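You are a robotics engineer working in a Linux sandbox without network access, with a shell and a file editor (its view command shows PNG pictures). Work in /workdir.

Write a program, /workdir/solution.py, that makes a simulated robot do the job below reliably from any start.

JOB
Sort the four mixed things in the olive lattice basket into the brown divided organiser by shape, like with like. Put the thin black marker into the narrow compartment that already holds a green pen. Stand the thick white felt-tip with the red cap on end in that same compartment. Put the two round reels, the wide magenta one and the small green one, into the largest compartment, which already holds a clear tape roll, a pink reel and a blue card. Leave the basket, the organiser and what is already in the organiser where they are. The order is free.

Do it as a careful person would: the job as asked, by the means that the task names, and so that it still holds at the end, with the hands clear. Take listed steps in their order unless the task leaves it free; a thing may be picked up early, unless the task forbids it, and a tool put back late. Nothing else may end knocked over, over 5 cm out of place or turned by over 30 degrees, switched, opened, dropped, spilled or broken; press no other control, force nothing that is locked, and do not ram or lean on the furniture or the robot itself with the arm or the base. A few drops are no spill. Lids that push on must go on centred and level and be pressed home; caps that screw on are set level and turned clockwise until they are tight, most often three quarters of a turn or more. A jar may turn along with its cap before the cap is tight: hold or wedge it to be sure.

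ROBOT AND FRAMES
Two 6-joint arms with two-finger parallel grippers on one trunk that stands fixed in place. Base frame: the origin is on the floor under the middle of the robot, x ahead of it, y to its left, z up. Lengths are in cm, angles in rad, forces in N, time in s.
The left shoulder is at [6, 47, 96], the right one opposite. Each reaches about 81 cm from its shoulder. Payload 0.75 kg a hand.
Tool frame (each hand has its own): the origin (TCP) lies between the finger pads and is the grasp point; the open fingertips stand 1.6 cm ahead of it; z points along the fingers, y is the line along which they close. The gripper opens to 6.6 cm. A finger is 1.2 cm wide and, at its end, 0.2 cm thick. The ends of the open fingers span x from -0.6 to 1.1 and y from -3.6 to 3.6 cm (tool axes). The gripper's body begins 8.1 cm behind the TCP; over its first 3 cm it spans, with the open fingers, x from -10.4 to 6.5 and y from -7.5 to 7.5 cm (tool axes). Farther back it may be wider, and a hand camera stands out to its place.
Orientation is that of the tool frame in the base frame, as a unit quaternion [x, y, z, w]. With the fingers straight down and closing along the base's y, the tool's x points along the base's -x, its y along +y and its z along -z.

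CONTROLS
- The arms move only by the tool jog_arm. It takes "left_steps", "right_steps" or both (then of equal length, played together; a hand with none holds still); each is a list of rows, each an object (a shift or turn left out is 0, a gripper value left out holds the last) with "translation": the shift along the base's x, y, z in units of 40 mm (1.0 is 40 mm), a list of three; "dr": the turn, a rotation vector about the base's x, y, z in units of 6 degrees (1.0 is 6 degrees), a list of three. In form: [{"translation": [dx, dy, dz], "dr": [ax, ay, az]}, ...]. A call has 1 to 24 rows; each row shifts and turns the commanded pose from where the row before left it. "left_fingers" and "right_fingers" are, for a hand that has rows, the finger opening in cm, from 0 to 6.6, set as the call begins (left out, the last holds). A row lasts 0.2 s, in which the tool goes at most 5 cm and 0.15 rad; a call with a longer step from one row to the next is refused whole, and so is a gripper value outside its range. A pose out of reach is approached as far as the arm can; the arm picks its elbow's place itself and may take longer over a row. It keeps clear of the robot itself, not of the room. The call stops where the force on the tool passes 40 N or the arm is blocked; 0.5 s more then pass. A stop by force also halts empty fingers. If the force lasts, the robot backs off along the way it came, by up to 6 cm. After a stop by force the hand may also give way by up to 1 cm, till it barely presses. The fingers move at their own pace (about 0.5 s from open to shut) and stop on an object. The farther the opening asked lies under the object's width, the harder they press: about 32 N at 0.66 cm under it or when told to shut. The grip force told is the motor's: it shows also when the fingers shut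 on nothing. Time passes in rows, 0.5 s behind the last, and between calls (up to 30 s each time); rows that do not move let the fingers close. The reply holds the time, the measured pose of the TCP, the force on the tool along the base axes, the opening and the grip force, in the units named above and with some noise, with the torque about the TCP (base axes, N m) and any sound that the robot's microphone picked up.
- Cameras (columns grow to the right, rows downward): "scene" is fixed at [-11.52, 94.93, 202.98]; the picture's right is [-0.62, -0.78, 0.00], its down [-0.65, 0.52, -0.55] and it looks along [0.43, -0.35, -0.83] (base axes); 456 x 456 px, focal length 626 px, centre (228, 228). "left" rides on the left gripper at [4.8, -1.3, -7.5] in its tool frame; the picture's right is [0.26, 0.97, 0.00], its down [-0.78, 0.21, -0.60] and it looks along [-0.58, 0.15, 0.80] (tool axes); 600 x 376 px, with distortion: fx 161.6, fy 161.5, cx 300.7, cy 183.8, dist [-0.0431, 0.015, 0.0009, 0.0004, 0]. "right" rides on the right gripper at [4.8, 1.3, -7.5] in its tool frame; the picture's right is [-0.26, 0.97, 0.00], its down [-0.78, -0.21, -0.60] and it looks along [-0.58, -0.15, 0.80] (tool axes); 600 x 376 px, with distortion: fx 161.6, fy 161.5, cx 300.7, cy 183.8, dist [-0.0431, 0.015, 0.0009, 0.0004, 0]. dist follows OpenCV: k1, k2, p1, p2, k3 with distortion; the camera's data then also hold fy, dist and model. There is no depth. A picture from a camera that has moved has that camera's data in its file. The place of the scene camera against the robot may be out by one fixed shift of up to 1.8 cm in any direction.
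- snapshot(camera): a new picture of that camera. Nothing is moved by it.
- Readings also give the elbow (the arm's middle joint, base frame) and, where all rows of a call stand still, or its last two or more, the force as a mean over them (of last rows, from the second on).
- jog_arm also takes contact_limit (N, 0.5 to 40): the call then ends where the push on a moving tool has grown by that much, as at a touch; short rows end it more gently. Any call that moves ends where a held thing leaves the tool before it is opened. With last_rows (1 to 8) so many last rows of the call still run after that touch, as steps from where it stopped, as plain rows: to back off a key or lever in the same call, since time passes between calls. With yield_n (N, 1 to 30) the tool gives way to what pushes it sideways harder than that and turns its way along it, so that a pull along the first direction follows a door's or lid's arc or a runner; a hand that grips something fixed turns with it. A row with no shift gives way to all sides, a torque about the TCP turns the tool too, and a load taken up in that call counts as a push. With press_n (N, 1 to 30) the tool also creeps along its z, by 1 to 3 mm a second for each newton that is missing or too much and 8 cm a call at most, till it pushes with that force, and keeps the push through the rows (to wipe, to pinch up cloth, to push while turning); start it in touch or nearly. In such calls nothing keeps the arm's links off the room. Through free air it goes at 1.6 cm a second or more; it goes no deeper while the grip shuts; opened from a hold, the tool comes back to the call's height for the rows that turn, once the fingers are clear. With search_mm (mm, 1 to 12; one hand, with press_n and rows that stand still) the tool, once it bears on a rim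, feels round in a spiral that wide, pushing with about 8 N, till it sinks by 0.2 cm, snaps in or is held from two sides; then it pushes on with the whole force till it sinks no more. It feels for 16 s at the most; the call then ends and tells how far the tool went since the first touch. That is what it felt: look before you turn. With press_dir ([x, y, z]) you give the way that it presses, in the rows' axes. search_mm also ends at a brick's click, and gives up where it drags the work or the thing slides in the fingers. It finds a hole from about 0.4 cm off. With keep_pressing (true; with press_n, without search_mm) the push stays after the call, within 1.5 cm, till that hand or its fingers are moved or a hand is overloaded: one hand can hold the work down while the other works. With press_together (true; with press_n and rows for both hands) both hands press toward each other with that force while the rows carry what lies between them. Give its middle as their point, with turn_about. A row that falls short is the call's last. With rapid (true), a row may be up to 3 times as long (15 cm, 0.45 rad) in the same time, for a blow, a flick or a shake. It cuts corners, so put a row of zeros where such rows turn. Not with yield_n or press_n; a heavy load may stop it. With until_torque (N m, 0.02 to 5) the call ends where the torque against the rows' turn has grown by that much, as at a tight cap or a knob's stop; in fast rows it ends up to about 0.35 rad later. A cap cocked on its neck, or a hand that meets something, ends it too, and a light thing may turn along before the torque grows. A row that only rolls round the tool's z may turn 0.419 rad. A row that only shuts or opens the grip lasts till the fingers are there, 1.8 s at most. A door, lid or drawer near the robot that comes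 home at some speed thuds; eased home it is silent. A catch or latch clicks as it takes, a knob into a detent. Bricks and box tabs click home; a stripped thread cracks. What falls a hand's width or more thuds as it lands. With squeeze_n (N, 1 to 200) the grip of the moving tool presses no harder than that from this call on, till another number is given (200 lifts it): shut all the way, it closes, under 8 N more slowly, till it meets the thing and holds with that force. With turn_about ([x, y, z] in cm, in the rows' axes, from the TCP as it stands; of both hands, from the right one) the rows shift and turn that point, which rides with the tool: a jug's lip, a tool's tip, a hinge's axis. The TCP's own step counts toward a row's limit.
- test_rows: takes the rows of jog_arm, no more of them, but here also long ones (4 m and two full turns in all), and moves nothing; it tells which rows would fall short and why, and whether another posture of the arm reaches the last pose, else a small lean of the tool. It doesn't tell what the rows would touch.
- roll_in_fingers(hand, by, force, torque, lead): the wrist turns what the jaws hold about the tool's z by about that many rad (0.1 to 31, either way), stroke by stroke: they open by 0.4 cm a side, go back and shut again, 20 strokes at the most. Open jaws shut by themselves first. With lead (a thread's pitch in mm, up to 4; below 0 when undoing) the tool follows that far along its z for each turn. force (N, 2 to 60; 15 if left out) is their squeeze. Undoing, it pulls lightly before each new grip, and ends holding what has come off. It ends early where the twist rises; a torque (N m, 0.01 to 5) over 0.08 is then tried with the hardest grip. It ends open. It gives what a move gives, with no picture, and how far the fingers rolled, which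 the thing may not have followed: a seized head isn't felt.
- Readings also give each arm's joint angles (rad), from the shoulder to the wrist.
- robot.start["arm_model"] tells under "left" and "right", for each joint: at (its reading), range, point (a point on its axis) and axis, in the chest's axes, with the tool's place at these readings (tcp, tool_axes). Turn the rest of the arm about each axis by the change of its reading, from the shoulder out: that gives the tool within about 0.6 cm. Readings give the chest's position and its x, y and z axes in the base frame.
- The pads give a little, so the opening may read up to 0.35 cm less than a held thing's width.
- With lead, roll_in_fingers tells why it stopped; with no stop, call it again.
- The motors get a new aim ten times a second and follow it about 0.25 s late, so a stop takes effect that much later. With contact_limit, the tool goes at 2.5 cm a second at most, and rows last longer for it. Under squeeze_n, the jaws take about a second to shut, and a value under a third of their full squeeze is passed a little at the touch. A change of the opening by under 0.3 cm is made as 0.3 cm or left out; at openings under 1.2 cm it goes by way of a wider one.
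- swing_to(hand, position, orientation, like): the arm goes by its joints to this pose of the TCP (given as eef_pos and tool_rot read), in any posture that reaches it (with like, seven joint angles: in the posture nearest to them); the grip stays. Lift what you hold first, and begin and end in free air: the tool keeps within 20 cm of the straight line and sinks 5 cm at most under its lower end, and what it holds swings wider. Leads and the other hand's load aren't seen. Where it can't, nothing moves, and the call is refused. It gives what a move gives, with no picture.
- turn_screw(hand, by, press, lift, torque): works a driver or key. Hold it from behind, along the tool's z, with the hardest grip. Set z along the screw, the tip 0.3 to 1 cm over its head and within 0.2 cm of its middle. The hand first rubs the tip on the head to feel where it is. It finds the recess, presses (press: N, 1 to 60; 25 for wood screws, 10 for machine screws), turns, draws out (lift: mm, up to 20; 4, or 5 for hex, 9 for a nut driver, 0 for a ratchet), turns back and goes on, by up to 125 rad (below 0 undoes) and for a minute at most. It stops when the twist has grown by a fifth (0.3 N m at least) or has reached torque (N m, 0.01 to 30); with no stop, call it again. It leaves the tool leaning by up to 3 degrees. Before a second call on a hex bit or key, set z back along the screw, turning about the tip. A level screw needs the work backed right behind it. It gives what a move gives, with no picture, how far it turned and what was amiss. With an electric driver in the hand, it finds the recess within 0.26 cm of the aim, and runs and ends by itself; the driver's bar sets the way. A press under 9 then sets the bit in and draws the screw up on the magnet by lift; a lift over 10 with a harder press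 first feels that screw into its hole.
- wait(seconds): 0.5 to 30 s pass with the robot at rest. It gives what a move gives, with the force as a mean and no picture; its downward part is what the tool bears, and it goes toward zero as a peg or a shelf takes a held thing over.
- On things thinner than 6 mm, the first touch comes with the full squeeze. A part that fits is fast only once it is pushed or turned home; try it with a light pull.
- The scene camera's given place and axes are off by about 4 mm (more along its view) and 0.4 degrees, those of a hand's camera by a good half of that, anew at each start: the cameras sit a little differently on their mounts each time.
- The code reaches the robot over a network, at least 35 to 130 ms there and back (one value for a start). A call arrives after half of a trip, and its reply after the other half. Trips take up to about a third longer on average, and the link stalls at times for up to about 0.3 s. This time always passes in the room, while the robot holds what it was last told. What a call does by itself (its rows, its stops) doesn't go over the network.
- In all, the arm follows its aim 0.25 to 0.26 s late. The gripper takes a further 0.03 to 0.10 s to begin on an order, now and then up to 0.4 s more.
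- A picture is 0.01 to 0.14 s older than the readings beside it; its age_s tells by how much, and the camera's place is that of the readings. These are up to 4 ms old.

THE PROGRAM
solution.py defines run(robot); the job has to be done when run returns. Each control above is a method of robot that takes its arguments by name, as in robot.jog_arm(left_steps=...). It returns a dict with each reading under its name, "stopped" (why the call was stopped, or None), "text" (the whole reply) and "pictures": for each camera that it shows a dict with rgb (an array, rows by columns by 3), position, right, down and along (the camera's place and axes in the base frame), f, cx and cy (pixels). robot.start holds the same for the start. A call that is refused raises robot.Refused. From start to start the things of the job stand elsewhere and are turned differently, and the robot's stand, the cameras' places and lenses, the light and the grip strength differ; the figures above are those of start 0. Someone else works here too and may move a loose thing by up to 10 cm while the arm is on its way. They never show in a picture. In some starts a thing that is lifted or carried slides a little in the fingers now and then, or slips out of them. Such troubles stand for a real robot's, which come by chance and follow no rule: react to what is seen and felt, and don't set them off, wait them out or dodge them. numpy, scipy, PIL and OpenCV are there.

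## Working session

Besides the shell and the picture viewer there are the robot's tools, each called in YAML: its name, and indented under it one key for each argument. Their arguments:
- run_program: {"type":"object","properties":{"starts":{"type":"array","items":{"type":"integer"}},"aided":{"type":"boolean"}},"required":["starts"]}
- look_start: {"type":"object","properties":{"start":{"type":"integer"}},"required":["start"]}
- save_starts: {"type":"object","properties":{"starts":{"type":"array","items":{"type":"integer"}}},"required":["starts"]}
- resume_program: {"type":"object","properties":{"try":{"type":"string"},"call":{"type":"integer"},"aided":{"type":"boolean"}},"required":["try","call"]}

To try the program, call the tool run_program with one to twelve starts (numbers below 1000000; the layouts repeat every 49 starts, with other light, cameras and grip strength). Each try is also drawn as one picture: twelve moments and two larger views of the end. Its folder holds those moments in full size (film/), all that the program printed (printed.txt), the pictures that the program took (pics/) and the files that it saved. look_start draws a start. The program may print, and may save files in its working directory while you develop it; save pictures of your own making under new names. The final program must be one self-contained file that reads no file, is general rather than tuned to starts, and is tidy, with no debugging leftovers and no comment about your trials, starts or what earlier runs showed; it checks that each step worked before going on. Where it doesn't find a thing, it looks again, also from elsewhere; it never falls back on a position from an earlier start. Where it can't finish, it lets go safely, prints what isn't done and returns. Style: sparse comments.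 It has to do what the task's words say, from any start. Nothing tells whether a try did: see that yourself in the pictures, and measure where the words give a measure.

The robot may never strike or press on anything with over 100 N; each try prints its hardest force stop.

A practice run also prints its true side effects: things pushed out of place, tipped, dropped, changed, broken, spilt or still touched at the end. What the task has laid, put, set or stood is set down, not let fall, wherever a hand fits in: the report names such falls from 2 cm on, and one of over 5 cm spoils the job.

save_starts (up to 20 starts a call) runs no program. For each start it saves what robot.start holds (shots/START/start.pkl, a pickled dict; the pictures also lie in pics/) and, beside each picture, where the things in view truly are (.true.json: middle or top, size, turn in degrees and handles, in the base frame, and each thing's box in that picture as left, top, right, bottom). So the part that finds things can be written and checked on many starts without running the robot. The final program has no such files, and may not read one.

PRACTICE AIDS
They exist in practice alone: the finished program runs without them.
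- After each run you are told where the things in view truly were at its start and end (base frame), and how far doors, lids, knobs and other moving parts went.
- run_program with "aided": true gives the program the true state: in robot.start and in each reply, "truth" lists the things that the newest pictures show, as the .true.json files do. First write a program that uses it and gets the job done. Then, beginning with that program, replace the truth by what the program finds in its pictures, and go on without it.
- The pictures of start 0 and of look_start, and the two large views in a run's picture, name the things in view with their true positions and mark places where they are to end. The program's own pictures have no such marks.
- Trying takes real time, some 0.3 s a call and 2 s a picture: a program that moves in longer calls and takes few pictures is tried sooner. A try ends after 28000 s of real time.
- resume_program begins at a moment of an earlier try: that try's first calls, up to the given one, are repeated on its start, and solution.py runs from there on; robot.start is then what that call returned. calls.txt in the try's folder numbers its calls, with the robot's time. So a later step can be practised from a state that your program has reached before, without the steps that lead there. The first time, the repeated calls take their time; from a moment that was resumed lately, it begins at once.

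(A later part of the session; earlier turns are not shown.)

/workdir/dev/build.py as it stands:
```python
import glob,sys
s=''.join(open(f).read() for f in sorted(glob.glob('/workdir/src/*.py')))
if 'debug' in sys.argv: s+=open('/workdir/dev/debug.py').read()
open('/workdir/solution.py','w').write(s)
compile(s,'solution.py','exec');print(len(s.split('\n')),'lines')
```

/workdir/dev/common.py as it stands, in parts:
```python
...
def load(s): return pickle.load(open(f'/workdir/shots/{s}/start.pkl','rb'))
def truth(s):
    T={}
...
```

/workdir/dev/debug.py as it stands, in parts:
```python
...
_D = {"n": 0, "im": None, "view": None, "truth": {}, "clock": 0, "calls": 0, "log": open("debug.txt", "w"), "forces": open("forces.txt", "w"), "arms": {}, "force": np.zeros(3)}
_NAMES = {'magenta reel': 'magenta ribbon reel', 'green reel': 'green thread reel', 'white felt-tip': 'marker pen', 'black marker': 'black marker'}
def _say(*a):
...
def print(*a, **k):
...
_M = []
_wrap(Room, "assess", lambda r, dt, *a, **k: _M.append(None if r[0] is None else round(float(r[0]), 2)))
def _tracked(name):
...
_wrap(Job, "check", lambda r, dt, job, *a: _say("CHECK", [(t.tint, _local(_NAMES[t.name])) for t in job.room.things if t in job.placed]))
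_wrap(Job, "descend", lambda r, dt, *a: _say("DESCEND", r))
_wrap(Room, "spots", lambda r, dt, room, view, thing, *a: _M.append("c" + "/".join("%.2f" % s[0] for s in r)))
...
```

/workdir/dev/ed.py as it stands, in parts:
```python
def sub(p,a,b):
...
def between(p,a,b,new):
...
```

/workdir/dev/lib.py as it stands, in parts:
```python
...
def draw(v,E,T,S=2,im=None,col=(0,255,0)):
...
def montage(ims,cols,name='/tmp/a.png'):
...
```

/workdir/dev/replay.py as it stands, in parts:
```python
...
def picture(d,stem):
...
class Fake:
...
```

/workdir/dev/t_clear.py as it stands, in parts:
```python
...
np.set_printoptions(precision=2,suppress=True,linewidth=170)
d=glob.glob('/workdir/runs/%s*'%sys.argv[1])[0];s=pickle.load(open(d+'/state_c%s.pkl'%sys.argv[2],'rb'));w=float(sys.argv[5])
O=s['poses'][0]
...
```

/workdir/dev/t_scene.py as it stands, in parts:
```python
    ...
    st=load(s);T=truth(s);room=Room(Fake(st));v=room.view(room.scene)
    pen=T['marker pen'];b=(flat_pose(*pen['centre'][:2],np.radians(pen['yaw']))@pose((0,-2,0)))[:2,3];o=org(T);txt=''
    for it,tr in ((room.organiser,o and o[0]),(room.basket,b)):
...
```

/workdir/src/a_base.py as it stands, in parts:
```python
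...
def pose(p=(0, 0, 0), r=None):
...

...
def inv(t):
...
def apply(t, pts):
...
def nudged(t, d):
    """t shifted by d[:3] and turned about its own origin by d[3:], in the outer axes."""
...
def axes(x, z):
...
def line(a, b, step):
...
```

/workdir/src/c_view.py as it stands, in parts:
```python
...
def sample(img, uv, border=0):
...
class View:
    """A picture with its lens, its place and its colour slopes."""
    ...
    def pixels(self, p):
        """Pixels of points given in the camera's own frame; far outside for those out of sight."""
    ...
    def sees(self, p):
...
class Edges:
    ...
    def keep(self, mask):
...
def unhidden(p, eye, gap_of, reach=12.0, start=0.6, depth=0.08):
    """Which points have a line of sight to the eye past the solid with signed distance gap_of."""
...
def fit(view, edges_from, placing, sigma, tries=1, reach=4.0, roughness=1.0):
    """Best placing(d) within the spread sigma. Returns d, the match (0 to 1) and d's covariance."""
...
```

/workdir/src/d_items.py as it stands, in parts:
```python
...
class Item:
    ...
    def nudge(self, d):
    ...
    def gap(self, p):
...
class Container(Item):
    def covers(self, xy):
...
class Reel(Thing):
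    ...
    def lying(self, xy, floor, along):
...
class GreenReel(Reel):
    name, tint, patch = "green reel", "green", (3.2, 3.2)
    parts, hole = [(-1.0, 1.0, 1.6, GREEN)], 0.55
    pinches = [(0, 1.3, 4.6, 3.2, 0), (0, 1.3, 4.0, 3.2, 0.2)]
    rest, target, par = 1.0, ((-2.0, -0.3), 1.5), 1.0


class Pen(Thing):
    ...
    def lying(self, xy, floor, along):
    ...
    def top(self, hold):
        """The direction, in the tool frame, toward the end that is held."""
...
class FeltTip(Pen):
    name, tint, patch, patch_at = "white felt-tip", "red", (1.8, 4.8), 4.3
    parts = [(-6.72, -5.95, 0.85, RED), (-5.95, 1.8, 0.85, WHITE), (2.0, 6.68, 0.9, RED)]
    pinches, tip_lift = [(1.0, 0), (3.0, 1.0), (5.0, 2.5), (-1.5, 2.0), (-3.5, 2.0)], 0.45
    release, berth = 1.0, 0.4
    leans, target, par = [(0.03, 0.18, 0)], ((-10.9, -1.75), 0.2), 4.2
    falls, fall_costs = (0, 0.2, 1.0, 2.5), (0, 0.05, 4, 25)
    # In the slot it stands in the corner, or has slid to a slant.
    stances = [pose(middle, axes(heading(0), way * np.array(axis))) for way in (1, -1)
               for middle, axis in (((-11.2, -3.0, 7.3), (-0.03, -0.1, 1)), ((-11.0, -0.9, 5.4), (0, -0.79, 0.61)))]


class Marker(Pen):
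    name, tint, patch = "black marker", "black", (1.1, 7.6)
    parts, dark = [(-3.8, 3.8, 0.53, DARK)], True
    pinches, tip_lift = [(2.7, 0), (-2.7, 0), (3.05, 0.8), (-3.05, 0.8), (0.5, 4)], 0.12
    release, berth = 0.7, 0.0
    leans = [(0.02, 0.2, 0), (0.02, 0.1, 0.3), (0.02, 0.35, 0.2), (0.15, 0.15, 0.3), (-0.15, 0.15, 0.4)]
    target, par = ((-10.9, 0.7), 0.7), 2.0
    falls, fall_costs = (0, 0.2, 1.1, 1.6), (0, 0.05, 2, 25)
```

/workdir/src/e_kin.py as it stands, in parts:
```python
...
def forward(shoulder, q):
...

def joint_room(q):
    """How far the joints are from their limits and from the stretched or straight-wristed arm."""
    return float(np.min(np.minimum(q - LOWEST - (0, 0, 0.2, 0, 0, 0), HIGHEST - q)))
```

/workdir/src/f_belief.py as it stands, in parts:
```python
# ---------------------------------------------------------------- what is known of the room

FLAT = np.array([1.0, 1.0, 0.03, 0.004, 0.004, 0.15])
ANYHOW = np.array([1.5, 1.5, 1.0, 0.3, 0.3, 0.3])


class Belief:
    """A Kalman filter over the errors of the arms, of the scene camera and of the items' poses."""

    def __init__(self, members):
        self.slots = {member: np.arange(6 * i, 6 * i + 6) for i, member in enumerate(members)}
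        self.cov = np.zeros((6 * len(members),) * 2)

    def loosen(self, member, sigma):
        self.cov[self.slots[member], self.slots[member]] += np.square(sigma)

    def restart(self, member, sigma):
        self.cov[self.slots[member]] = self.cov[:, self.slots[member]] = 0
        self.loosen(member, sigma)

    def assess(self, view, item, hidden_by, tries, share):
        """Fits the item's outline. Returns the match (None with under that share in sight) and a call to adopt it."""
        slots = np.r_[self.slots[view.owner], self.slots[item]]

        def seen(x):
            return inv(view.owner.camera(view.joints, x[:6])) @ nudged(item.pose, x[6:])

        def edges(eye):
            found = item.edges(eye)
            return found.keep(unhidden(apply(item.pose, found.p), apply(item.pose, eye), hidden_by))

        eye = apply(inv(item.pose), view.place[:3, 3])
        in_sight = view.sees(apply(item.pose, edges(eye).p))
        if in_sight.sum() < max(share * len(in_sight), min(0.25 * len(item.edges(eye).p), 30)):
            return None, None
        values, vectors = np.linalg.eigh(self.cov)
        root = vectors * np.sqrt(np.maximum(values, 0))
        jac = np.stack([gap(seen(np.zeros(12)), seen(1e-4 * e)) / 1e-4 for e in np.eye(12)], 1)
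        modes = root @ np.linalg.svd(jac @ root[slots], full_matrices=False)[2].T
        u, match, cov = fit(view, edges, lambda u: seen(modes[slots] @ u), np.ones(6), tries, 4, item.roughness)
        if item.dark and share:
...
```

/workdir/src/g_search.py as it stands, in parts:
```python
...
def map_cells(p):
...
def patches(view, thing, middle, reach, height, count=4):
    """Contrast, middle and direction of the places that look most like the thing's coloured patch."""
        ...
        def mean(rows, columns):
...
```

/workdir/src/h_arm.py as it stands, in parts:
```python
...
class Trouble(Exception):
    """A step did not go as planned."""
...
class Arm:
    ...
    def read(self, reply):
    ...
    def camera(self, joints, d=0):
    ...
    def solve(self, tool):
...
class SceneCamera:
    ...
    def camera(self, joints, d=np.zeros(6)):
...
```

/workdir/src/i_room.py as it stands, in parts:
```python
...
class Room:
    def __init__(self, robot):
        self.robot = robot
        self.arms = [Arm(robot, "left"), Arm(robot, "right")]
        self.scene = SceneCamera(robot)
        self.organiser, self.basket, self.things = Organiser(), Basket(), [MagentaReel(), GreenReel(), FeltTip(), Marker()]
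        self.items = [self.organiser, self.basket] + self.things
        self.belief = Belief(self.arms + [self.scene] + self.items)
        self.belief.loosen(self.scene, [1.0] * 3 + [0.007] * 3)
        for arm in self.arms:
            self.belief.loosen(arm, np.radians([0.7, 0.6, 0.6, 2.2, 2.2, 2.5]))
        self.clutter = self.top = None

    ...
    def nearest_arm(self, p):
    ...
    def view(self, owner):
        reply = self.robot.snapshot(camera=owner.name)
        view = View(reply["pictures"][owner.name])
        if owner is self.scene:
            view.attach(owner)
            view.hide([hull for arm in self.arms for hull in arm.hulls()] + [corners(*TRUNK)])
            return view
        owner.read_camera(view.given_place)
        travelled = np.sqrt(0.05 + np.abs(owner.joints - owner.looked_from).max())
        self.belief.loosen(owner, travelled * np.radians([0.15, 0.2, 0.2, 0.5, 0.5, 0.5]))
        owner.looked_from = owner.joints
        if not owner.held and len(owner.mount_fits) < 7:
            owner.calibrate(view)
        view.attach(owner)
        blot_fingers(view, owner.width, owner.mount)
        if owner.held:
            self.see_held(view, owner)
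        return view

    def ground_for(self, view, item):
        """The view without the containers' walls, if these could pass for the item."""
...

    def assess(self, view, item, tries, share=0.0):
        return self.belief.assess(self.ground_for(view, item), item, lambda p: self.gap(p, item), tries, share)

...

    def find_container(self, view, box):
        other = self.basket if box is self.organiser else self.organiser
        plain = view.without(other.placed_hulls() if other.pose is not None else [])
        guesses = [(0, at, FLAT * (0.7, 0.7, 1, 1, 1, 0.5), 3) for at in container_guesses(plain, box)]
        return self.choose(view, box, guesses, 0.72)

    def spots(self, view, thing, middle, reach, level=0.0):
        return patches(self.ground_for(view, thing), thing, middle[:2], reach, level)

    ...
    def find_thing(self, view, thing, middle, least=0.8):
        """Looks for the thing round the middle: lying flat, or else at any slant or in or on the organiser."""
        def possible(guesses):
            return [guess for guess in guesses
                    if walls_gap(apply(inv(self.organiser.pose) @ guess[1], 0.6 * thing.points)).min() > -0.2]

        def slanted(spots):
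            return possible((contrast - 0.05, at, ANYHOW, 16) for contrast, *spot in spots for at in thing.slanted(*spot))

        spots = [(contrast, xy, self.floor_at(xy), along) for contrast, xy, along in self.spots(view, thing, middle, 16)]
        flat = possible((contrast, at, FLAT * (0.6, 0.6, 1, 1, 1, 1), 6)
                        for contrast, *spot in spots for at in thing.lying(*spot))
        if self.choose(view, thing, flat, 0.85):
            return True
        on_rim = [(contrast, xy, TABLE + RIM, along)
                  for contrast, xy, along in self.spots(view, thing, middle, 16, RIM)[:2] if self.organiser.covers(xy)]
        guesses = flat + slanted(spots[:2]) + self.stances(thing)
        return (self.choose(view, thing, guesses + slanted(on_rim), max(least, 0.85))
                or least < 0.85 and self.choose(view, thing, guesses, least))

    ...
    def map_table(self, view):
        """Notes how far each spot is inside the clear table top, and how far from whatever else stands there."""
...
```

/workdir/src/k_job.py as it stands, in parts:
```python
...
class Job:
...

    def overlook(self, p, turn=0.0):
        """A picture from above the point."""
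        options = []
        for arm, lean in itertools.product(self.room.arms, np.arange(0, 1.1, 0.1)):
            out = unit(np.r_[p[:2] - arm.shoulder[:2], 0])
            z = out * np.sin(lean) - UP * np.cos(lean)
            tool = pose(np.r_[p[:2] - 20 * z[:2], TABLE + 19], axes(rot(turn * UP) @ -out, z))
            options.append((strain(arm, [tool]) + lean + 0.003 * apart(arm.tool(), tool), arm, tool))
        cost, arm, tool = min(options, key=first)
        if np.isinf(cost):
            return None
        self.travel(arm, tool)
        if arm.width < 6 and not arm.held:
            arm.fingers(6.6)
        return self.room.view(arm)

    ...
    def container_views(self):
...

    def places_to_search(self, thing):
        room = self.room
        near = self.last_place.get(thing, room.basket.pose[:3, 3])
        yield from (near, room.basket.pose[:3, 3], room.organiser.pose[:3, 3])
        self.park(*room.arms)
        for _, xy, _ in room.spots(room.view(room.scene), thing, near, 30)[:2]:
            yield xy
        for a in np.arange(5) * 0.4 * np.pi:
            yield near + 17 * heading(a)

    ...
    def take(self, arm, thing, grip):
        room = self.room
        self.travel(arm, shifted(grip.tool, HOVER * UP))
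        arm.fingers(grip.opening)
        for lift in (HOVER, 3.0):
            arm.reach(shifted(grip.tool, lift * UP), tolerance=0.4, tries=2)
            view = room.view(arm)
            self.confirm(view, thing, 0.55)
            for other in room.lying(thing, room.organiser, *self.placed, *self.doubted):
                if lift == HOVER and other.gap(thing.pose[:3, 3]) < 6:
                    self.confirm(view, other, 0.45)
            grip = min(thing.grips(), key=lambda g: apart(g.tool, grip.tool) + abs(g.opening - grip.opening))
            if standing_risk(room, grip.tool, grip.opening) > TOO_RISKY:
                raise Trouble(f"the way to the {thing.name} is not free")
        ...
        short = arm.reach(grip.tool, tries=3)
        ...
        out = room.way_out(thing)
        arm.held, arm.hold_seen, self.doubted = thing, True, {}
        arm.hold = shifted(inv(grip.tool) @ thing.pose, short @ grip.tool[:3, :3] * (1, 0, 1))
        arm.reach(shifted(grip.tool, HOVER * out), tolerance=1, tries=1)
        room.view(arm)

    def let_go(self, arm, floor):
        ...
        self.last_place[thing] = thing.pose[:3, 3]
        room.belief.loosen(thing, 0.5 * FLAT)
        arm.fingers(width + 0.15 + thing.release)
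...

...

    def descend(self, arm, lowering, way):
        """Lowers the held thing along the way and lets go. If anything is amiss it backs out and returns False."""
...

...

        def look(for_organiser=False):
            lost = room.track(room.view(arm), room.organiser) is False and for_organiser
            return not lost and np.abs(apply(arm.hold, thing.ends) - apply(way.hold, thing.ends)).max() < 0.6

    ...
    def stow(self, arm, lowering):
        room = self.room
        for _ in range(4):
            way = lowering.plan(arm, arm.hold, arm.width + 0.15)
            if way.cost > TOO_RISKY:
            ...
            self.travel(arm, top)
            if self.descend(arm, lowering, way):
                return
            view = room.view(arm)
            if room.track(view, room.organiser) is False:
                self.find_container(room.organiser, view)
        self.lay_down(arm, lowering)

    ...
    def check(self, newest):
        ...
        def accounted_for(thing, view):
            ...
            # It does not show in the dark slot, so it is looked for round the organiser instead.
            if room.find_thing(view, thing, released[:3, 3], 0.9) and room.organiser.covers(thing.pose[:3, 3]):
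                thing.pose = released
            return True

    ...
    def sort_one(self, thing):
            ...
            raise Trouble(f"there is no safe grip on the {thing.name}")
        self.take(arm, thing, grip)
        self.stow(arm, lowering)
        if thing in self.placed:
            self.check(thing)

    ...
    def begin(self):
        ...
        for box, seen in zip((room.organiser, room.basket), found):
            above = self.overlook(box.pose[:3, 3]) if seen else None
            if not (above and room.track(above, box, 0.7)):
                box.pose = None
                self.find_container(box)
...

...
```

View /tmp/a.png

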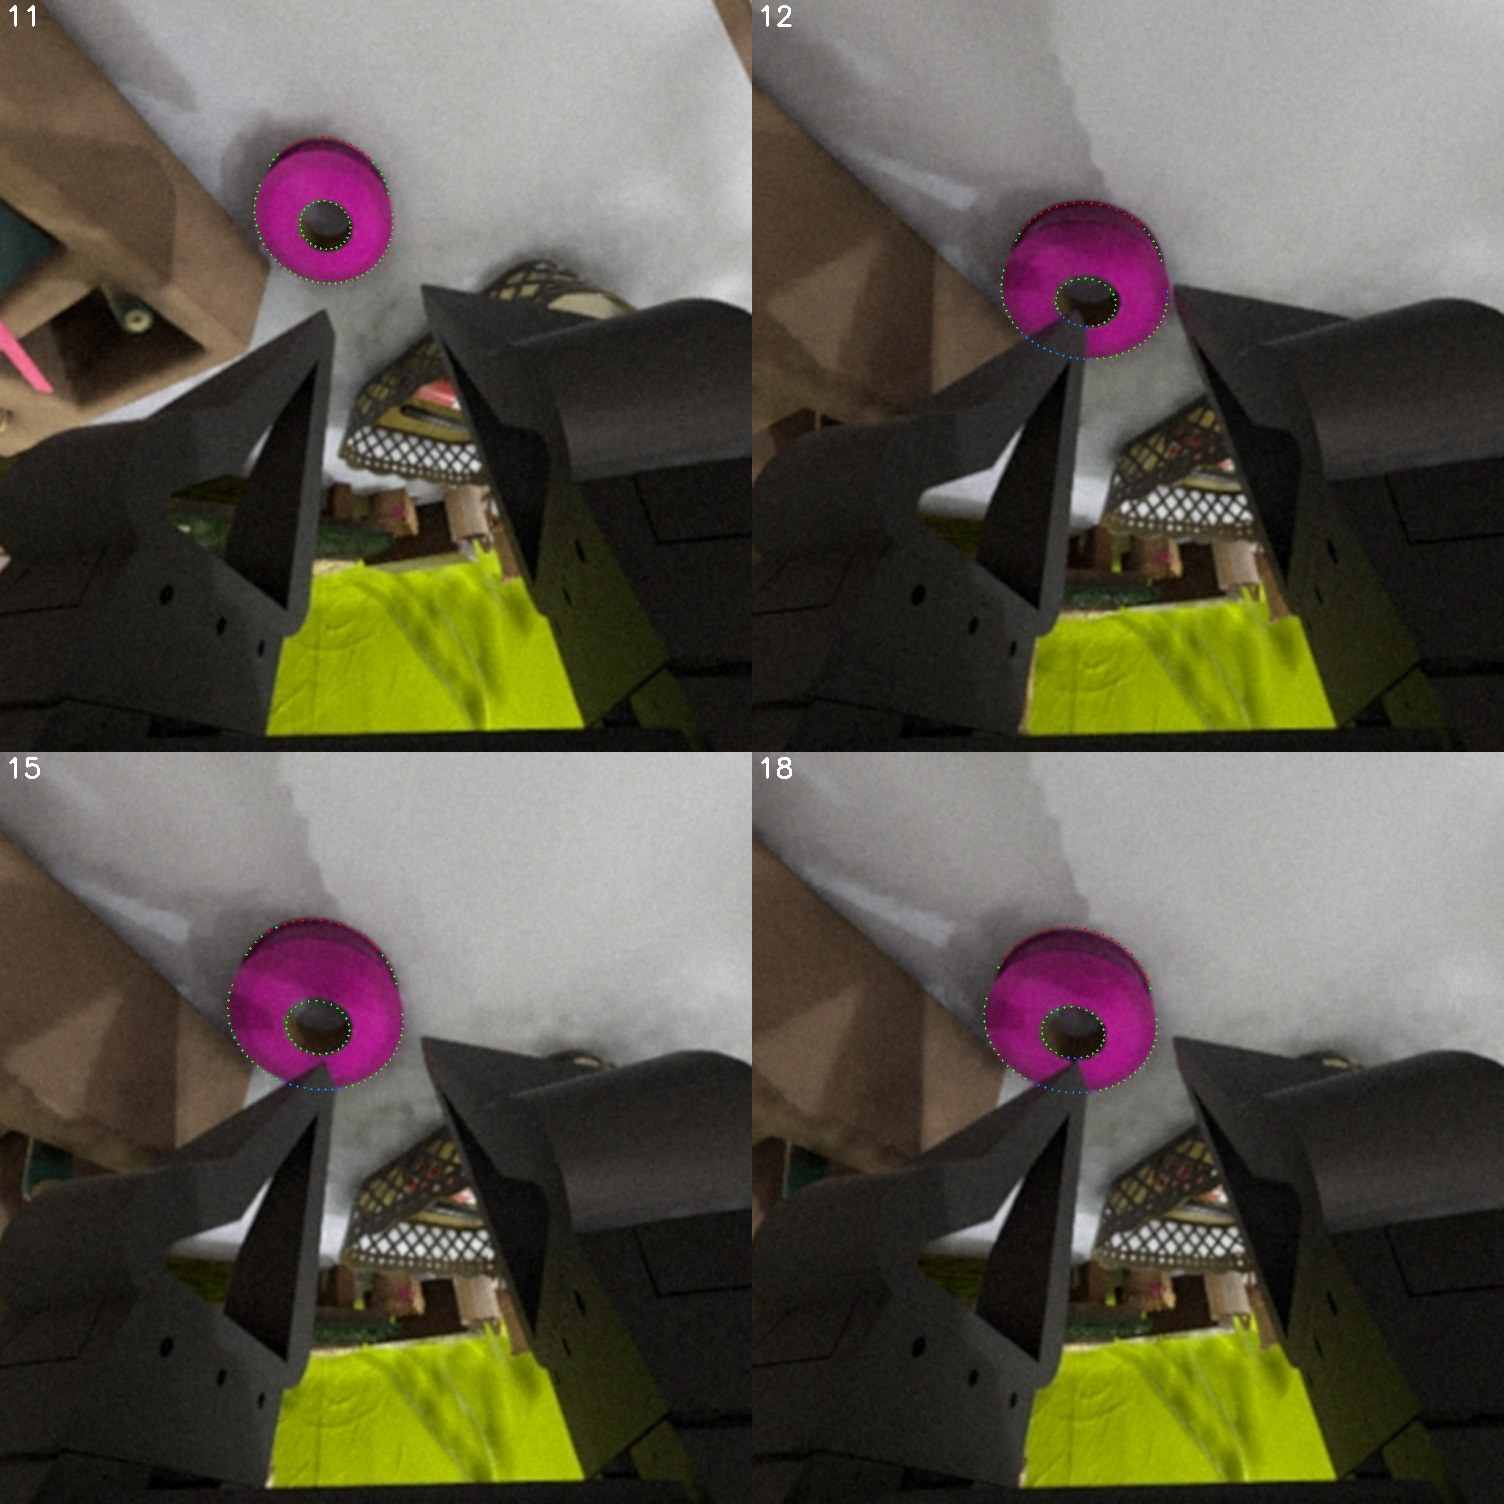

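```bash
cd /workdir && cp -r src /tmp/src_024 && cat dev/ed.py dev/replay.py && cat > /tmp/e.py <<'E'
exec(open('/workdir/dev/ed.py').read())
open(F,'w').write('''# ---------------------------------------------------------------- what is known of the room

FLAT = np.array([1.0, 1.0, 0.03, 0.004, 0.004, 0.15])
ANYHOW = np.array([1.5, 1.5, 1.0, 0.3, 0.3, 0.3])
ANYWHERE = np.array([8.0, 8.0, 0, 0, 0, 0.8])
# An item's pose in a camera's frame, with the match and the curvature and slope of the picture's evidence there.
Sighting = namedtuple("Sighting", "match place info pull")


class Belief:
    """A Kalman filter over the errors of the arms, of the scene camera and of the items' poses."""

    def __init__(self, members):
        self.slots = {member: np.arange(6 * i, 6 * i + 6) for i, member in enumerate(members)}
        self.cov = np.zeros((6 * len(members),) * 2)

    def loosen(self, sigma, *members):
        """Allows for one unknown change that all these members share."""
        for a, b in itertools.product(members, repeat=2):
            self.cov[self.slots[a], self.slots[b]] += np.square(sigma)

    def restart(self, member, cov):
        slot = self.slots[member]
        self.cov[slot] = self.cov[:, slot] = 0
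        self.cov[np.ix_(slot, slot)] = cov

    def seen(self, view, item, errors=None):
        own, other = (errors[self.slots[m]] if errors is not None else np.zeros(6) for m in (view.owner, item))
        return inv(view.owner.camera(view.joints, own)) @ nudged(item.pose, other)

    def slopes(self, view, item):
        here, jac = self.seen(view, item), np.zeros((6, len(self.cov)))
        for i in np.r_[self.slots[view.owner], self.slots[item]]:
            jac[:, i] = gap(here, self.seen(view, item, 1e-4 * (np.arange(len(self.cov)) == i))) / 1e-4
        return jac

    def sight(self, view, item, hidden_by, tries, share):
        """Fits the item's outline near where it is expected; None with under that share of it in sight."""
        def edges(eye):
            found = item.edges(eye)
            return found.keep(unhidden(apply(item.pose, found.p), apply(item.pose, eye), hidden_by))

        eye = apply(inv(item.pose), view.place[:3, 3])
        in_sight = view.sees(apply(item.pose, edges(eye).p))
        if in_sight.sum() < max(share * len(in_sight), min(0.25 * len(item.edges(eye).p), 30)):
            return None
        values, vectors = np.linalg.eigh(self.cov)
        root, jac = vectors * np.sqrt(np.maximum(values, 0)), self.slopes(view, item)
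        modes = root @ np.linalg.svd(jac @ root, full_matrices=False)[2].T
        u, match, cov = fit(view, edges, lambda u: self.seen(view, item, modes @ u), np.ones(6), tries, 4, item.roughness)
        place, back = self.seen(view, item, modes @ u), np.linalg.inv(jac @ modes)
        # One side of a dark thing alone looks like any dark border.
        if item.dark and share and np.mean(sample(view.free, view.pixels(apply(place, line(*item.ends, 0.5))))) < 0.6:
            return None
        return Sighting(match - 0.004 * u @ u, place, back.T @ (np.linalg.inv(cov) - np.eye(6)) @ back, back.T @ u)

    def expects(self, view, item, sighting):
        jac, miss = self.slopes(view, item), gap(self.seen(view, item), sighting.place)
        return miss @ np.linalg.solve(np.eye(6) + sighting.info @ jac @ self.cov @ jac.T, sighting.info @ miss) < 16

    def adopt(self, view, item, sighting):
        jac, errors = self.slopes(view, item), np.zeros(len(self.cov))
        gain = self.cov @ jac.T @ np.linalg.inv(np.eye(6) + sighting.info @ jac @ self.cov @ jac.T)
        for _ in range(3):
            miss = gap(self.seen(view, item, errors), sighting.place) + jac @ errors
            errors = gain @ (sighting.info @ miss + sighting.pull)
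        for member, slot in self.slots.items():
            member.nudge(errors[slot])
        cov = self.cov - gain @ sighting.info @ jac @ self.cov
        self.cov = (cov + cov.T) / 2


''')
sub(K,'''def joint_room(q):''','''def reading_errors():
    """The covariance of the joints' reading errors: they turn the tool by degrees but shift it only by millimetres."""
    q, origin = np.array([0, 0.3, 1.4, 0, 1.44, 0]), np.zeros(3)
    shifts = np.stack([gap(forward(origin, q), forward(origin, q + 1e-4 * e))[:3] / 1e-4 for e in np.eye(6)], 1)
    return np.linalg.inv(np.diag(np.radians([2, 1.5, 2, 3.6, 2.4, 2.7]) ** -2) + shifts.T @ shifts / 0.55 ** 2)


def joint_room(q):''')
sub(R,'''        self.belief.loosen(self.scene, [1.0] * 3 + [0.007] * 3)
        for arm in self.arms:
            self.belief.loosen(arm, np.radians([0.7, 0.6, 0.6, 2.2, 2.2, 2.5]))
''','''        self.belief.loosen([0.9] * 3 + [0.006] * 3, self.scene)
        for arm in self.arms:
            self.belief.restart(arm, reading_errors())
''')
sub(R,'self.belief.loosen(owner, travelled * np.radians([0.15, 0.2, 0.2, 0.5, 0.5, 0.5]))','self.belief.loosen(travelled * np.radians([0.15, 0.2, 0.2, 0.5, 0.5, 0.5]), owner)')
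between(R,'    def assess(self','    def find_container','''    def sight(self, view, item, tries, share=0.0):
        return self.belief.sight(self.ground_for(view, item), item, lambda p: self.gap(p, item), tries, share)

    def track(self, view, item, least=0.6):
        """Refines the item's pose. True if it is seen about where expected, None if that place is out of sight."""
        self.belief.loosen(0.02 * FLAT, item)
        seen = self.sight(view, item, 10)
        if seen is None:
            return None
        if seen.match < 0.9 and self.choose(view, item, [(0, item.pose, FLAT, 16)], max(seen.match + 0.08, least + 0.1)):
            return True
        if seen.match > least:
            self.belief.adopt(view, item, seen)
        return bool(seen.match > least)

    def choose(self, view, item, guesses, least):
        """Takes the best of the guesses (bonus, pose, spread, tries) if the picture bears it out."""
        before, cov, found = item.pose, self.belief.cov.copy(), []
        for bonus, item.pose, spread, tries in guesses:
            self.belief.restart(item, np.diag(spread ** 2))
            seen = self.sight(view, item, tries, 0.42)
            if seen and seen.match > least:
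                found.append((seen.match + bonus, item.pose, spread, seen))
        item.pose, self.belief.cov = before, cov
        if not found:
            return False
        _, guess, spread, seen = max(found, key=first)
        moved = before is None or not self.belief.expects(view, item, seen)
        if moved:
            item.pose = guess
            self.belief.restart(item, np.diag((spread + ANYWHERE) ** 2))
        contents = self.contents(item, before) if moved and before is not None else []
        self.belief.adopt(view, item, seen)
        for thing in contents:
            thing.pose = item.pose @ inv(before) @ thing.pose
            self.belief.loosen(0.3 * FLAT, thing)
        return True

    def contents(self, box, at):
        return [thing for thing in self.lying(self.organiser, self.basket) if isinstance(box, Container)
                and box.covers(apply(box.pose @ inv(at), thing.pose[:3, 3]))]

''')
sub(R,'''        return patches(self.ground_for(view, thing), thing, middle[:2], reach, level)''','''        """Patches of the thing's colour. A dark thing can only be told apart on the pale table top."""
        return [spot for spot in patches(self.ground_for(view, thing), thing, middle[:2], reach, level)
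                if not thing.dark or self.top[map_cells(spot[1])] > 0]''')
sub(R,'if self.choose(view, thing, flat, 0.85):','if self.choose(view, thing, flat, max(least, 0.85)):')
sub(J,'room.belief.loosen(thing, 0.5 * FLAT)','room.belief.loosen(0.5 * FLAT, thing)')
sub(J,'''    def overlook(self, p, turn=0.0):
        """A picture from above the point."""
        options = []
        for arm, lean in itertools.product(self.room.arms, np.arange(0, 1.1, 0.1)):''','''    def overlook(self, p, turn=0.0, by=None):
        """A picture from above the point."""
        options = []
        for arm, lean in itertools.product([by] if by else self.room.arms, np.arange(0, 1.1, 0.1)):''')
between(J,'    def find_container(self','    def places_to_search','''    def verify(self, box):
        above = self.overlook(box.pose[:3, 3])
        return above and (self.room.track(above, box, 0.7) or self.room.find_container(above, box))

    def find_container(self, box, *at_hand):
        for view in itertools.chain(at_hand, self.container_views()):
            if view and self.room.find_container(view, box) and self.verify(box):
                return
        raise Trouble(f"the {box.name} is not to be found")

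    def survey(self, p, turn=0.0, by=None):
        """A picture from above the point, with the containers near it checked."""
        room, view = self.room, self.overlook(p, turn, by)
        for box in (room.organiser, room.basket):
            if view and np.linalg.norm(box.pose[:2, 3] - p[:2]) < 16 and room.track(view, box) is False:
                self.find_container(box, view)
                view = self.overlook(p, turn, by)
        return view

''')
sub(J,'''        arm.held, arm.hold_seen, self.doubted = thing, True, {}
''','''        arm.held, arm.hold_seen, self.doubted = thing, True, {}
        if room.basket.covers(thing.pose[:3, 3]):
            room.belief.loosen((0.5, 0.5, 0, 0, 0, 0.01), room.basket, *room.contents(room.basket, room.basket.pose))
''')
sub(J,'def descend(self, arm, lowering, way):','def descend(self, arm, lowering, way, strict):')
sub(J,'''        def look(for_organiser=False):
            lost = room.track(room.view(arm), room.organiser) is False and for_organiser
''','''        def look(for_organiser=strict):
            lost = room.track(room.view(arm), room.organiser, 0.7 if strict else 0.6) is False and for_organiser
''')
sub(J,'''        for _ in range(4):
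            way = lowering''','''        for tries in range(5):
            way = lowering''')
sub(J,'''            if self.descend(arm, lowering, way):
                return
            view = room.view(arm)
            if room.track(view, room.organiser) is False:
                self.find_container(room.organiser, view)
''','''            if self.descend(arm, lowering, way, strict=tries < 2):
                return
            if room.track(room.view(arm), room.organiser, 0.7) is False:
                self.survey(room.organiser.pose[:3, 3], by=arm)
''')
sub(J,'''            if room.find_thing(view, thing, released[:3, 3], 0.9) and room.organiser.covers(thing.pose[:3, 3]):
                thing.pose = released
''','''            outside = room.find_thing(view, thing, released[:3, 3], 0.9) and not room.organiser.covers(thing.pose[:3, 3])
            closer = self.survey(thing.pose[:3, 3], 0.6) if outside else None
            if not (closer and room.track(closer, thing, 0.8)):
                thing.pose = released
''')
sub(J,'''        self.take(arm, thing, grip)
        self.stow(arm, lowering)
''','''        if arm is not room.nearest_arm(room.organiser.pose[:3, 3]):
            self.survey(room.organiser.pose[:3, 3], by=arm)
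        self.take(arm, thing, grip)
        self.stow(arm, lowering)
''')
sub(J,'''            above = self.overlook(box.pose[:3, 3]) if seen else None
            if not (above and room.track(above, box, 0.7)):
''','''            if not (seen and self.verify(box)):
''')
E
python /tmp/e.py && sed -i 's/_wrap(Room, "assess", lambda r, dt, \*a, \*\*k: _M.append(None if r\[0\] is None else round(float(r\[0\]), 2)))/_wrap(Room, "sight", lambda r, dt, *a, **k: _M.append(None if r is None else round(float(r[0]), 2)))\n_wrap(Belief, "expects", lambda r, dt, *a, **k: _M.append("exp" if r else "new"))/; s/_wrap(Job, "descend", lambda r, dt, \*a:/_wrap(Job, "descend", lambda r, dt, *a, **k:/' dev/debug.py && python dev/build.py debug && grep -n "nearest_arm\|loosen\|restart(" src/*.py | cut -c1-170; cat dev/lib.py
```

```text
def sub(p,a,b):
    s=open(p).read(); assert s.count(a)==1,(p,a,s.count(a)); open(p,'w').write(s.replace(a,b))
def between(p,a,b,new):
    s=open(p).read(); i=s.index(a); j=s.index(b,i) if b else len(s); open(p,'w').write(s[:i]+new+s[j:])
A,B,C,D,K,F,G,H,R,P,J=['/workdir/src/'+n+'.py' for n in 'a_base b_shapes c_view d_items e_kin f_belief g_search h_arm i_room j_plan k_job'.split()]
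# view_at(run, n): the job as of the last saved state, and view n of that run
exec(open('/workdir/dev/lib.py').read())
import glob,re,json,pickle,time
from PIL import Image
np.set_printoptions(precision=2,suppress=True,linewidth=170)
_O=Organiser();Organiser.__init__=lambda s:s.__dict__.update(_O.__dict__)
def picture(d,stem):
    p=json.load(open(f'{d}/pics/{stem}.json')); p['rgb']=np.array(Image.open(f'{d}/pics/{stem}.png').convert('RGB')); return p
class Fake:
    class Refused(Exception): pass
    def snapshot(s,camera): return {'pictures':{camera:s.pic}}
def view_at(run,n):
    d=glob.glob('/workdir/runs/'+run)[0]; L=open(d+'/debug.txt').read().split('\n')
    i=next(k for k,l in enumerate(L) if f' VIEW {n} ' in l); name=L[i].split()[4]
    c=[l.split()[1] for l in L[:i] if ' STATE ' in l]
    s=pickle.load(open(f'{d}/state_{c[-1]}.pkl','rb'))
    stems=sorted(os.path.basename(f)[:-4] for f in glob.glob(d+'/pics/*.png') if not os.path.basename(f).startswith('000'))
    rb=Fake(); rb.start=dict(load(int(d.split('start')[-1])%49)); rb.start['pictures']={k:picture(d,'000_'+k) for k in ('left','right','scene')}
    job=Job(rb); r=job.room
    for it,p in zip(r.items,s['poses']): it.pose=p
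    r.belief.cov,r.scene.place,r.clutter,r.top=s['cov'],s['scene'],np.float64(s['clutter']),np.float64(s['top'])
    for a,x in zip(r.arms,s['arms']): a.__dict__.update(x); a.held=None; a.width=6.6; a.mount_fits=[0]*9
    job.placed={t for t in r.things if t.name in s['done']}
    rb.pic=picture(d,stems[n-1]); assert stems[n-1].endswith(name),(stems[n-1],name)
    owner=r.scene if name=='scene' else r.arms[name=='right']
    if name!='scene':
        owner.read_tool=View(rb.pic).given_place@inv(owner.given_mount); owner.joints=owner.solve(owner.read_tool)
    return job,r.view(owner),L[i:]
def job_at(run,c):
    d=glob.glob('/workdir/runs/'+run)[0]; s=pickle.load(open(f'{d}/state_c{c}.pkl','rb'))
    rb=Fake(); rb.start=dict(load(int(d.split('start')[-1])%49)); rb.start['pictures']={k:picture(d,'000_'+k) for k in ('left','right','scene')}
    job=Job(rb); r=job.room
    for it,p in zip(r.items,s['poses']): it.pose=p
    r.belief.cov,r.scene.place,r.clutter,r.top=s['cov'],s['scene'],np.float64(s['clutter']),np.float64(s['top'])
    for a,x in zip(r.arms,s['arms']):
        a.__dict__.update(x); a.held=next((t for t in r.things if t.name==x['held']),None)
    job.placed={t for t in r.things if t.name in s['done']}
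    for l in open(d+'/forces.txt'):
        l=l.split()
        if int(l[0])<=c:
            a=r.arms[l[1]=='right']; a.joints=np.delete(np.array(l[2:9],float),2)*a.mirror
    return job
2068 lines
src/f_belief.py:17:    def loosen(self, sigma, *members):
src/f_belief.py:22:    def restart(self, member, cov):
src/i_room.py:15:        self.belief.loosen([0.9] * 3 + [0.006] * 3, self.scene)
src/i_room.py:17:            self.belief.restart(arm, reading_errors())
src/i_room.py:33:    def nearest_arm(self, p):
src/i_room.py:45:        self.belief.loosen(travelled * np.radians([0.15, 0.2, 0.2, 0.5, 0.5, 0.5]), owner)
src/i_room.py:64:        self.belief.loosen(0.02 * FLAT, item)
src/i_room.py:78:            self.belief.restart(item, np.diag(spread ** 2))
src/i_room.py:89:            self.belief.restart(item, np.diag((spread + ANYWHERE) ** 2))
src/i_room.py:94:            self.belief.loosen(0.3 * FLAT, thing)
src/k_job.py:141:            room.belief.loosen((0.5, 0.5, 0, 0, 0, 0.01), room.basket, *room.contents(room.basket, room.basket.pose))
src/k_job.py:151:        room.belief.loosen(0.5 * FLAT, thing)
src/k_job.py:281:        if arm is not room.nearest_arm(room.organiser.pose[:3, 3]):
import sys,os; sys.path.insert(0,'/workdir/dev')
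from common import *
import glob as _g
for _f in sorted(_g.glob('/workdir/src/*.py')): exec(compile(open(_f).read(),_f,'exec'))
def tool(r,h): return pose(r[h+'_eef_pos'],Rotation.from_quat(r[h+'_tool_rot']).as_matrix())
def draw(v,E,T,S=2,im=None,col=(0,255,0)):
    if im is None: im=cv2.resize(v.rgb[:,:,::-1].astype(np.uint8),None,fx=S,fy=S,interpolation=cv2.INTER_CUBIC)
    if len(E.p)==0: return im
    uv,n,s=edge_profiles(v,E,T,np.array([-.7,0,.7]))
    for q,k in zip(uv,s.max(1)):
        if sample(v.free,q[None])[0]>.9: cv2.circle(im,tuple(np.int32(((q+.5)*S-.5)*8)),6,col if k>.04 else (0,0,255),-1,shift=3)
    return im
def montage(ims,cols,name='/tmp/a.png'):
    ims=list(ims)
    while len(ims)%cols: ims.append(ims[0]*0)
    cv2.imwrite(name,np.vstack([np.hstack(ims[i:i+cols]) for i in range(0,len(ims),cols)]))
```

```bash
cd /workdir && cat > dev/t_filter.py <<'E'
# replays the first views of a run (until the first let-go) through the current filter
exec(open('/workdir/dev/replay.py').read())
NAMES={'magenta reel':'magenta ribbon reel','green reel':'green thread reel','white felt-tip':'marker pen','black marker':'black marker'}
def replay(d,verbose):
    L=open(d+'/debug.txt').read().split('\n'); S=int(d.split('start')[-1])%49; T=truth(S)
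    stems=sorted(os.path.basename(f)[:-4] for f in glob.glob(d+'/pics/*.png') if not os.path.basename(f).startswith('000'))
    rb=Fake(); rb.start=dict(load(S)); rb.start['pictures']={k:picture(d,'000_'+k) for k in ('left','right','scene')}
    r=Room(rb); items={i.name:i for i in r.items}; held=None; out=[]; width={'left':6.6,'right':6.6}; who=None
    for l in L:
        w=l.split()
        if 'LET GO' in l or 'DESCEND' in l: break
        if len(w)>3 and w[2]=='TRAVEL': who=w[3]
        m=re.search(r'fingers \S+ -> (\S+)',l)
        if m: width[who]=float(m.group(1))
        if ' VIEW ' in l:
            n=int(w[3]); name=w[4]; rb.pic=picture(d,stems[n-1]); owner=r.scene if name=='scene' else r.arms[name=='right']
            if name!='scene':
                owner.read_tool=View(rb.pic).given_place@inv(owner.given_mount); owner.joints=owner.solve(owner.read_tool); owner.width=width[name]
                if owner.width<2.2 and not owner.held:
                    m=re.search(r'now \[(.*?)\] \[(.*?)\]',L[L.index(l)+1]+L[L.index(l)+2])
                    owner.held=r.things[0]; owner.hold=pose(np.array(m.group(1).split(),float),axes(np.array([1.,0,0]),np.array(m.group(2).split(),float)))
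            v=r.view(owner)
            if n==1:
                [r.find_container(v,b) for b in (r.organiser,r.basket)]; r.map_table(v)
        m=re.search(r' (track|find_thing) (.*?) (True|False|None) ',l)
        if m:
            it=items[m.group(2)]
            if m.group(1)=='track' and it.pose is not None:
                s=r.sight(v,it,10); ok=r.track(v,it,.7)
                if not ok and isinstance(it,Container) and not owner.held: ok=('refound',r.find_container(v,it))
                s2=r.sight(v,it,1); txt='%s %s->%s'%(ok,s and round(s.match,2),s2 and round(s2.match,2))
            elif it.pose is None: txt=r.find_thing(v,it,r.basket.pose[:3,3],.85)
            else: continue
            e=it.pose[:3,3]-T[NAMES[it.name]]['centre'] if it.name in NAMES and it.pose is not None else it.pose[:3,3] if it.pose is not None else None
            out.append((n,name,it.name,txt,e,np.degrees(owner.offset) if name!='scene' else ''))
            if verbose or 'True' not in str(txt) or 'refound' in str(txt): print('   ',*out[-1])
    errs=[o[4] for o in out if o[2] in NAMES and o[4] is not None]
    print(d.split('/')[-1],'first err',errs[0],'last',errs[-1],'| last',out[-1][2:4],out[-1][5])
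for p in sys.argv[1:]:
    if p=='-v': continue
    for d in sorted(glob.glob('/workdir/runs/%s*'%p)): replay(d,'-v' in sys.argv)
E
python dev/t_filter.py -v 024_start180; python dev/t_filter.py 024 021 019_start82
```

```text
    2 right organiser True 0.93->0.94 [33.86 -4.89 76.  ] [-0.96 -0.3   0.48  2.48 -2.02  0.  ]
    3 left basket True 0.65->0.92 [39.7  15.18 76.  ] [-0.79  0.37 -0.09  6.27  0.34  0.58]
    5 left basket True 0.92->0.93 [39.66 15.23 76.  ] [-0.94  0.47 -0.24  6.56  0.62  0.29]
    6 left basket True 1.0->1.0 [39.61 15.26 76.  ] [-1.07  0.61 -0.43  6.8   1.05 -0.03]
    6 left magenta reel True [-0.35  0.23  0.  ] [-1.09  0.63 -0.45  6.84  1.08 -0.05]
    6 left magenta reel True 1.0->1.0 [-0.36  0.24  0.  ] [-1.1   0.65 -0.48  6.87  1.12 -0.06]
    6 left green reel True [-0.34  0.28 -0.  ] [-1.15  0.69 -0.54  6.95  1.24 -0.1 ]
    6 left white felt-tip True [-0.33  0.28 -0.  ] [-1.26  0.74 -0.64  7.15  1.42 -0.21]
    6 left black marker True [-0.5   0.25  0.03] [-1.24  0.75 -0.64  7.11  1.43 -0.19]
    7 left magenta reel True 0.92->1.0 [-0.35  0.11  0.01] [-1.49  1.4  -0.36  5.9   1.94 -1.67]
    7 left basket True 0.77->0.85 [39.6  15.12 76.01] [-1.41  1.37 -0.18  5.85  1.44 -1.35]
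    7 left green reel True 0.96->0.96 [-0.31  0.14 -0.  ] [-1.45  1.52 -0.4   5.95  1.82 -1.23]
    7 left white felt-tip True 0.95->0.96 [-0.21  0.17 -0.  ] [-1.52  1.61 -0.49  6.05  1.98 -1.17]
    8 left magenta reel True 0.66->0.96 [-0.24  0.57 -0.02] [-1.46  1.28 -0.18  5.84  1.85 -0.95]
    10 left organiser False 0.29->0.22 [33.32 -5.14 76.  ] [-1.46  1.28 -0.18  5.84  1.85 -0.95]
024_start180 first err [-0.35  0.23  0.  ] last [-0.24  0.57 -0.02] | last ('organiser', 'False 0.29->0.22') [-1.46  1.28 -0.18  5.84  1.85 -0.95]
    5 left basket ('refound', False) 0.64->0.64 [44.95 15.02 76.01] [ 0.57 -0.08 -0.24 -1.09  1.08  1.11]
    8 left organiser False 0.29->0.29 [47.47 -6.87 76.  ] [ 0.57  0.12 -0.46 -1.56  1.6   0.6 ]
024_start100 first err [-0.06  0.14 -0.01] last [-0.04  0.   -0.01] | last ('organiser', 'False 0.29->0.29') [ 0.57  0.12 -0.46 -1.56  1.6   0.6 ]
    5 right basket ('refound', False) 0.66->0.66 [39.7  14.86 76.  ] [ 0.31 -0.42  0.78  0.58 -1.2   0.47]
    8 right organiser False 0.57->0.57 [ 43.57 -14.73  76.  ] [ 0.21 -0.19  0.71  0.97 -1.68  0.31]
    9 right organiser False 0.6->0.6 [ 43.57 -14.73  76.  ] [ 0.21 -0.19  0.71  0.97 -1.68  0.31]
    10 right organiser False 0.61->0.61 [ 43.57 -14.73  76.  ] [ 0.21 -0.19  0.71  0.97 -1.68  0.31]
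    11 right organiser False 0.6->0.6 [ 43.57 -14.73  76.  ] [ 0.21 -0.19  0.71  0.97 -1.68  0.31]
024_start106 first err [-0.26 -0.19 -0.  ] last [-0.16  0.02  0.01] | last ('organiser', 'False 0.6->0.6') [ 0.21 -0.19  0.71  0.97 -1.68  0.31]
    8 left organiser False 0.36->0.36 [ 41.06 -16.26  76.  ] [ 1.33 -0.58  0.48 -2.27 -0.61  0.1 ]
024_start118 first err [ 0.3   0.27 -0.  ] last [ 0.34 -0.01 -0.  ] | last ('organiser', 'False 0.36->0.36') [ 1.33 -0.58  0.48 -2.27 -0.61  0.1 ]Traceback (most recent call last):
  File "/workdir/dev/t_filter.py", line 41, in <module>
    for d in sorted(glob.glob('/workdir/runs/%s*'%p)): replay(d,'-v' in sys.argv)
                                                       ~~~~~~^^^^^^^^^^^^^^^^^^^^
  File "/workdir/dev/t_filter.py", line 32, in replay
    elif it.pose is None: txt=r.find_thing(v,it,r.basket.pose[:3,3],.85)
                              ~~~~~~~~~~~~^^^^^^^^^^^^^^^^^^^^^^^^^^^^^^
  File "/workdir/src/i_room.py", line 124, in find_thing
    spots = [(contrast, xy, self.floor_at(xy), along) for contrast, xy, along in self.spots(view, thing, middle, 16)]
                                                                                 ~~~~~~~~~~^^^^^^^^^^^^^^^^^^^^^^^^^
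  File "/workdir/src/i_room.py", line 109, in spots
    return [spot for spot in patches(self.ground_for(view, thing), thing, middle[:2], reach, level)
                             ~~~~~~~^^^^^^^^^^^^^^^^^^^^^^^^^^^^^^^^^^^^^^^^^^^^^^^^^^^^^^^^^^^^^^^
  File "/workdir/src/g_search.py", line 97, in patches
    tint = tint_of(view, thing.tint)
                         ^^^^^^^^^^
AttributeError: 'Organiser' object has no attribute 'tint'
```

```bash
cd /workdir && sed -i "s/            elif it.pose is None: txt=/            elif it.pose is None and isinstance(it,Container): txt=r.find_container(v,it)\n            elif it.pose is None: txt=/; s/    errs=\[o\[4\]/    global R_,V_; R_,V_=r,v\n    errs=[o[4]/" dev/t_filter.py && cat > /tmp/t.py <<'E'
import sys; sys.argv=['x','024_start180']
exec(open('/workdir/dev/t_filter.py').read())
r,v=R_,V_;o=r.organiser
print(np.degrees(np.sqrt(np.diag(r.belief.cov)[:6])))
J=r.belief.slopes(v,o);print(np.sqrt(np.diag(J@r.belief.cov@J.T)))
X=inv(v.place)@o.pose
a=draw(v,o.edges(inv(X)[:3,3]),X)
r.belief.restart(o,np.diag(np.array([1.5,1.5,1,.05,.05,.05])**2)); s=r.sight(v,o,200);print(s.match,gap(o.pose,v.place@s.place))
b=draw(v,o.edges(inv(s.place)[:3,3]),s.place)
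montage([a,b],1)
E
python /tmp/t.py
```

```text
    10 left organiser False 0.29->0.22 [33.32 -5.14 76.  ] [-1.46  1.28 -0.18  5.84  1.85 -0.95]
024_start180 first err [-0.35  0.23  0.  ] last [-0.24  0.57 -0.02] | last ('organiser', 'False 0.29->0.22') [-1.46  1.28 -0.18  5.84  1.85 -0.95]
[0.47 0.54 0.95 0.96 1.03 1.12]
[0.53 0.4  0.42 0.02 0.02 0.02]
0.4707754521510653 [-1.03  0.22 -1.55 -0.01  0.03  0.02]
```

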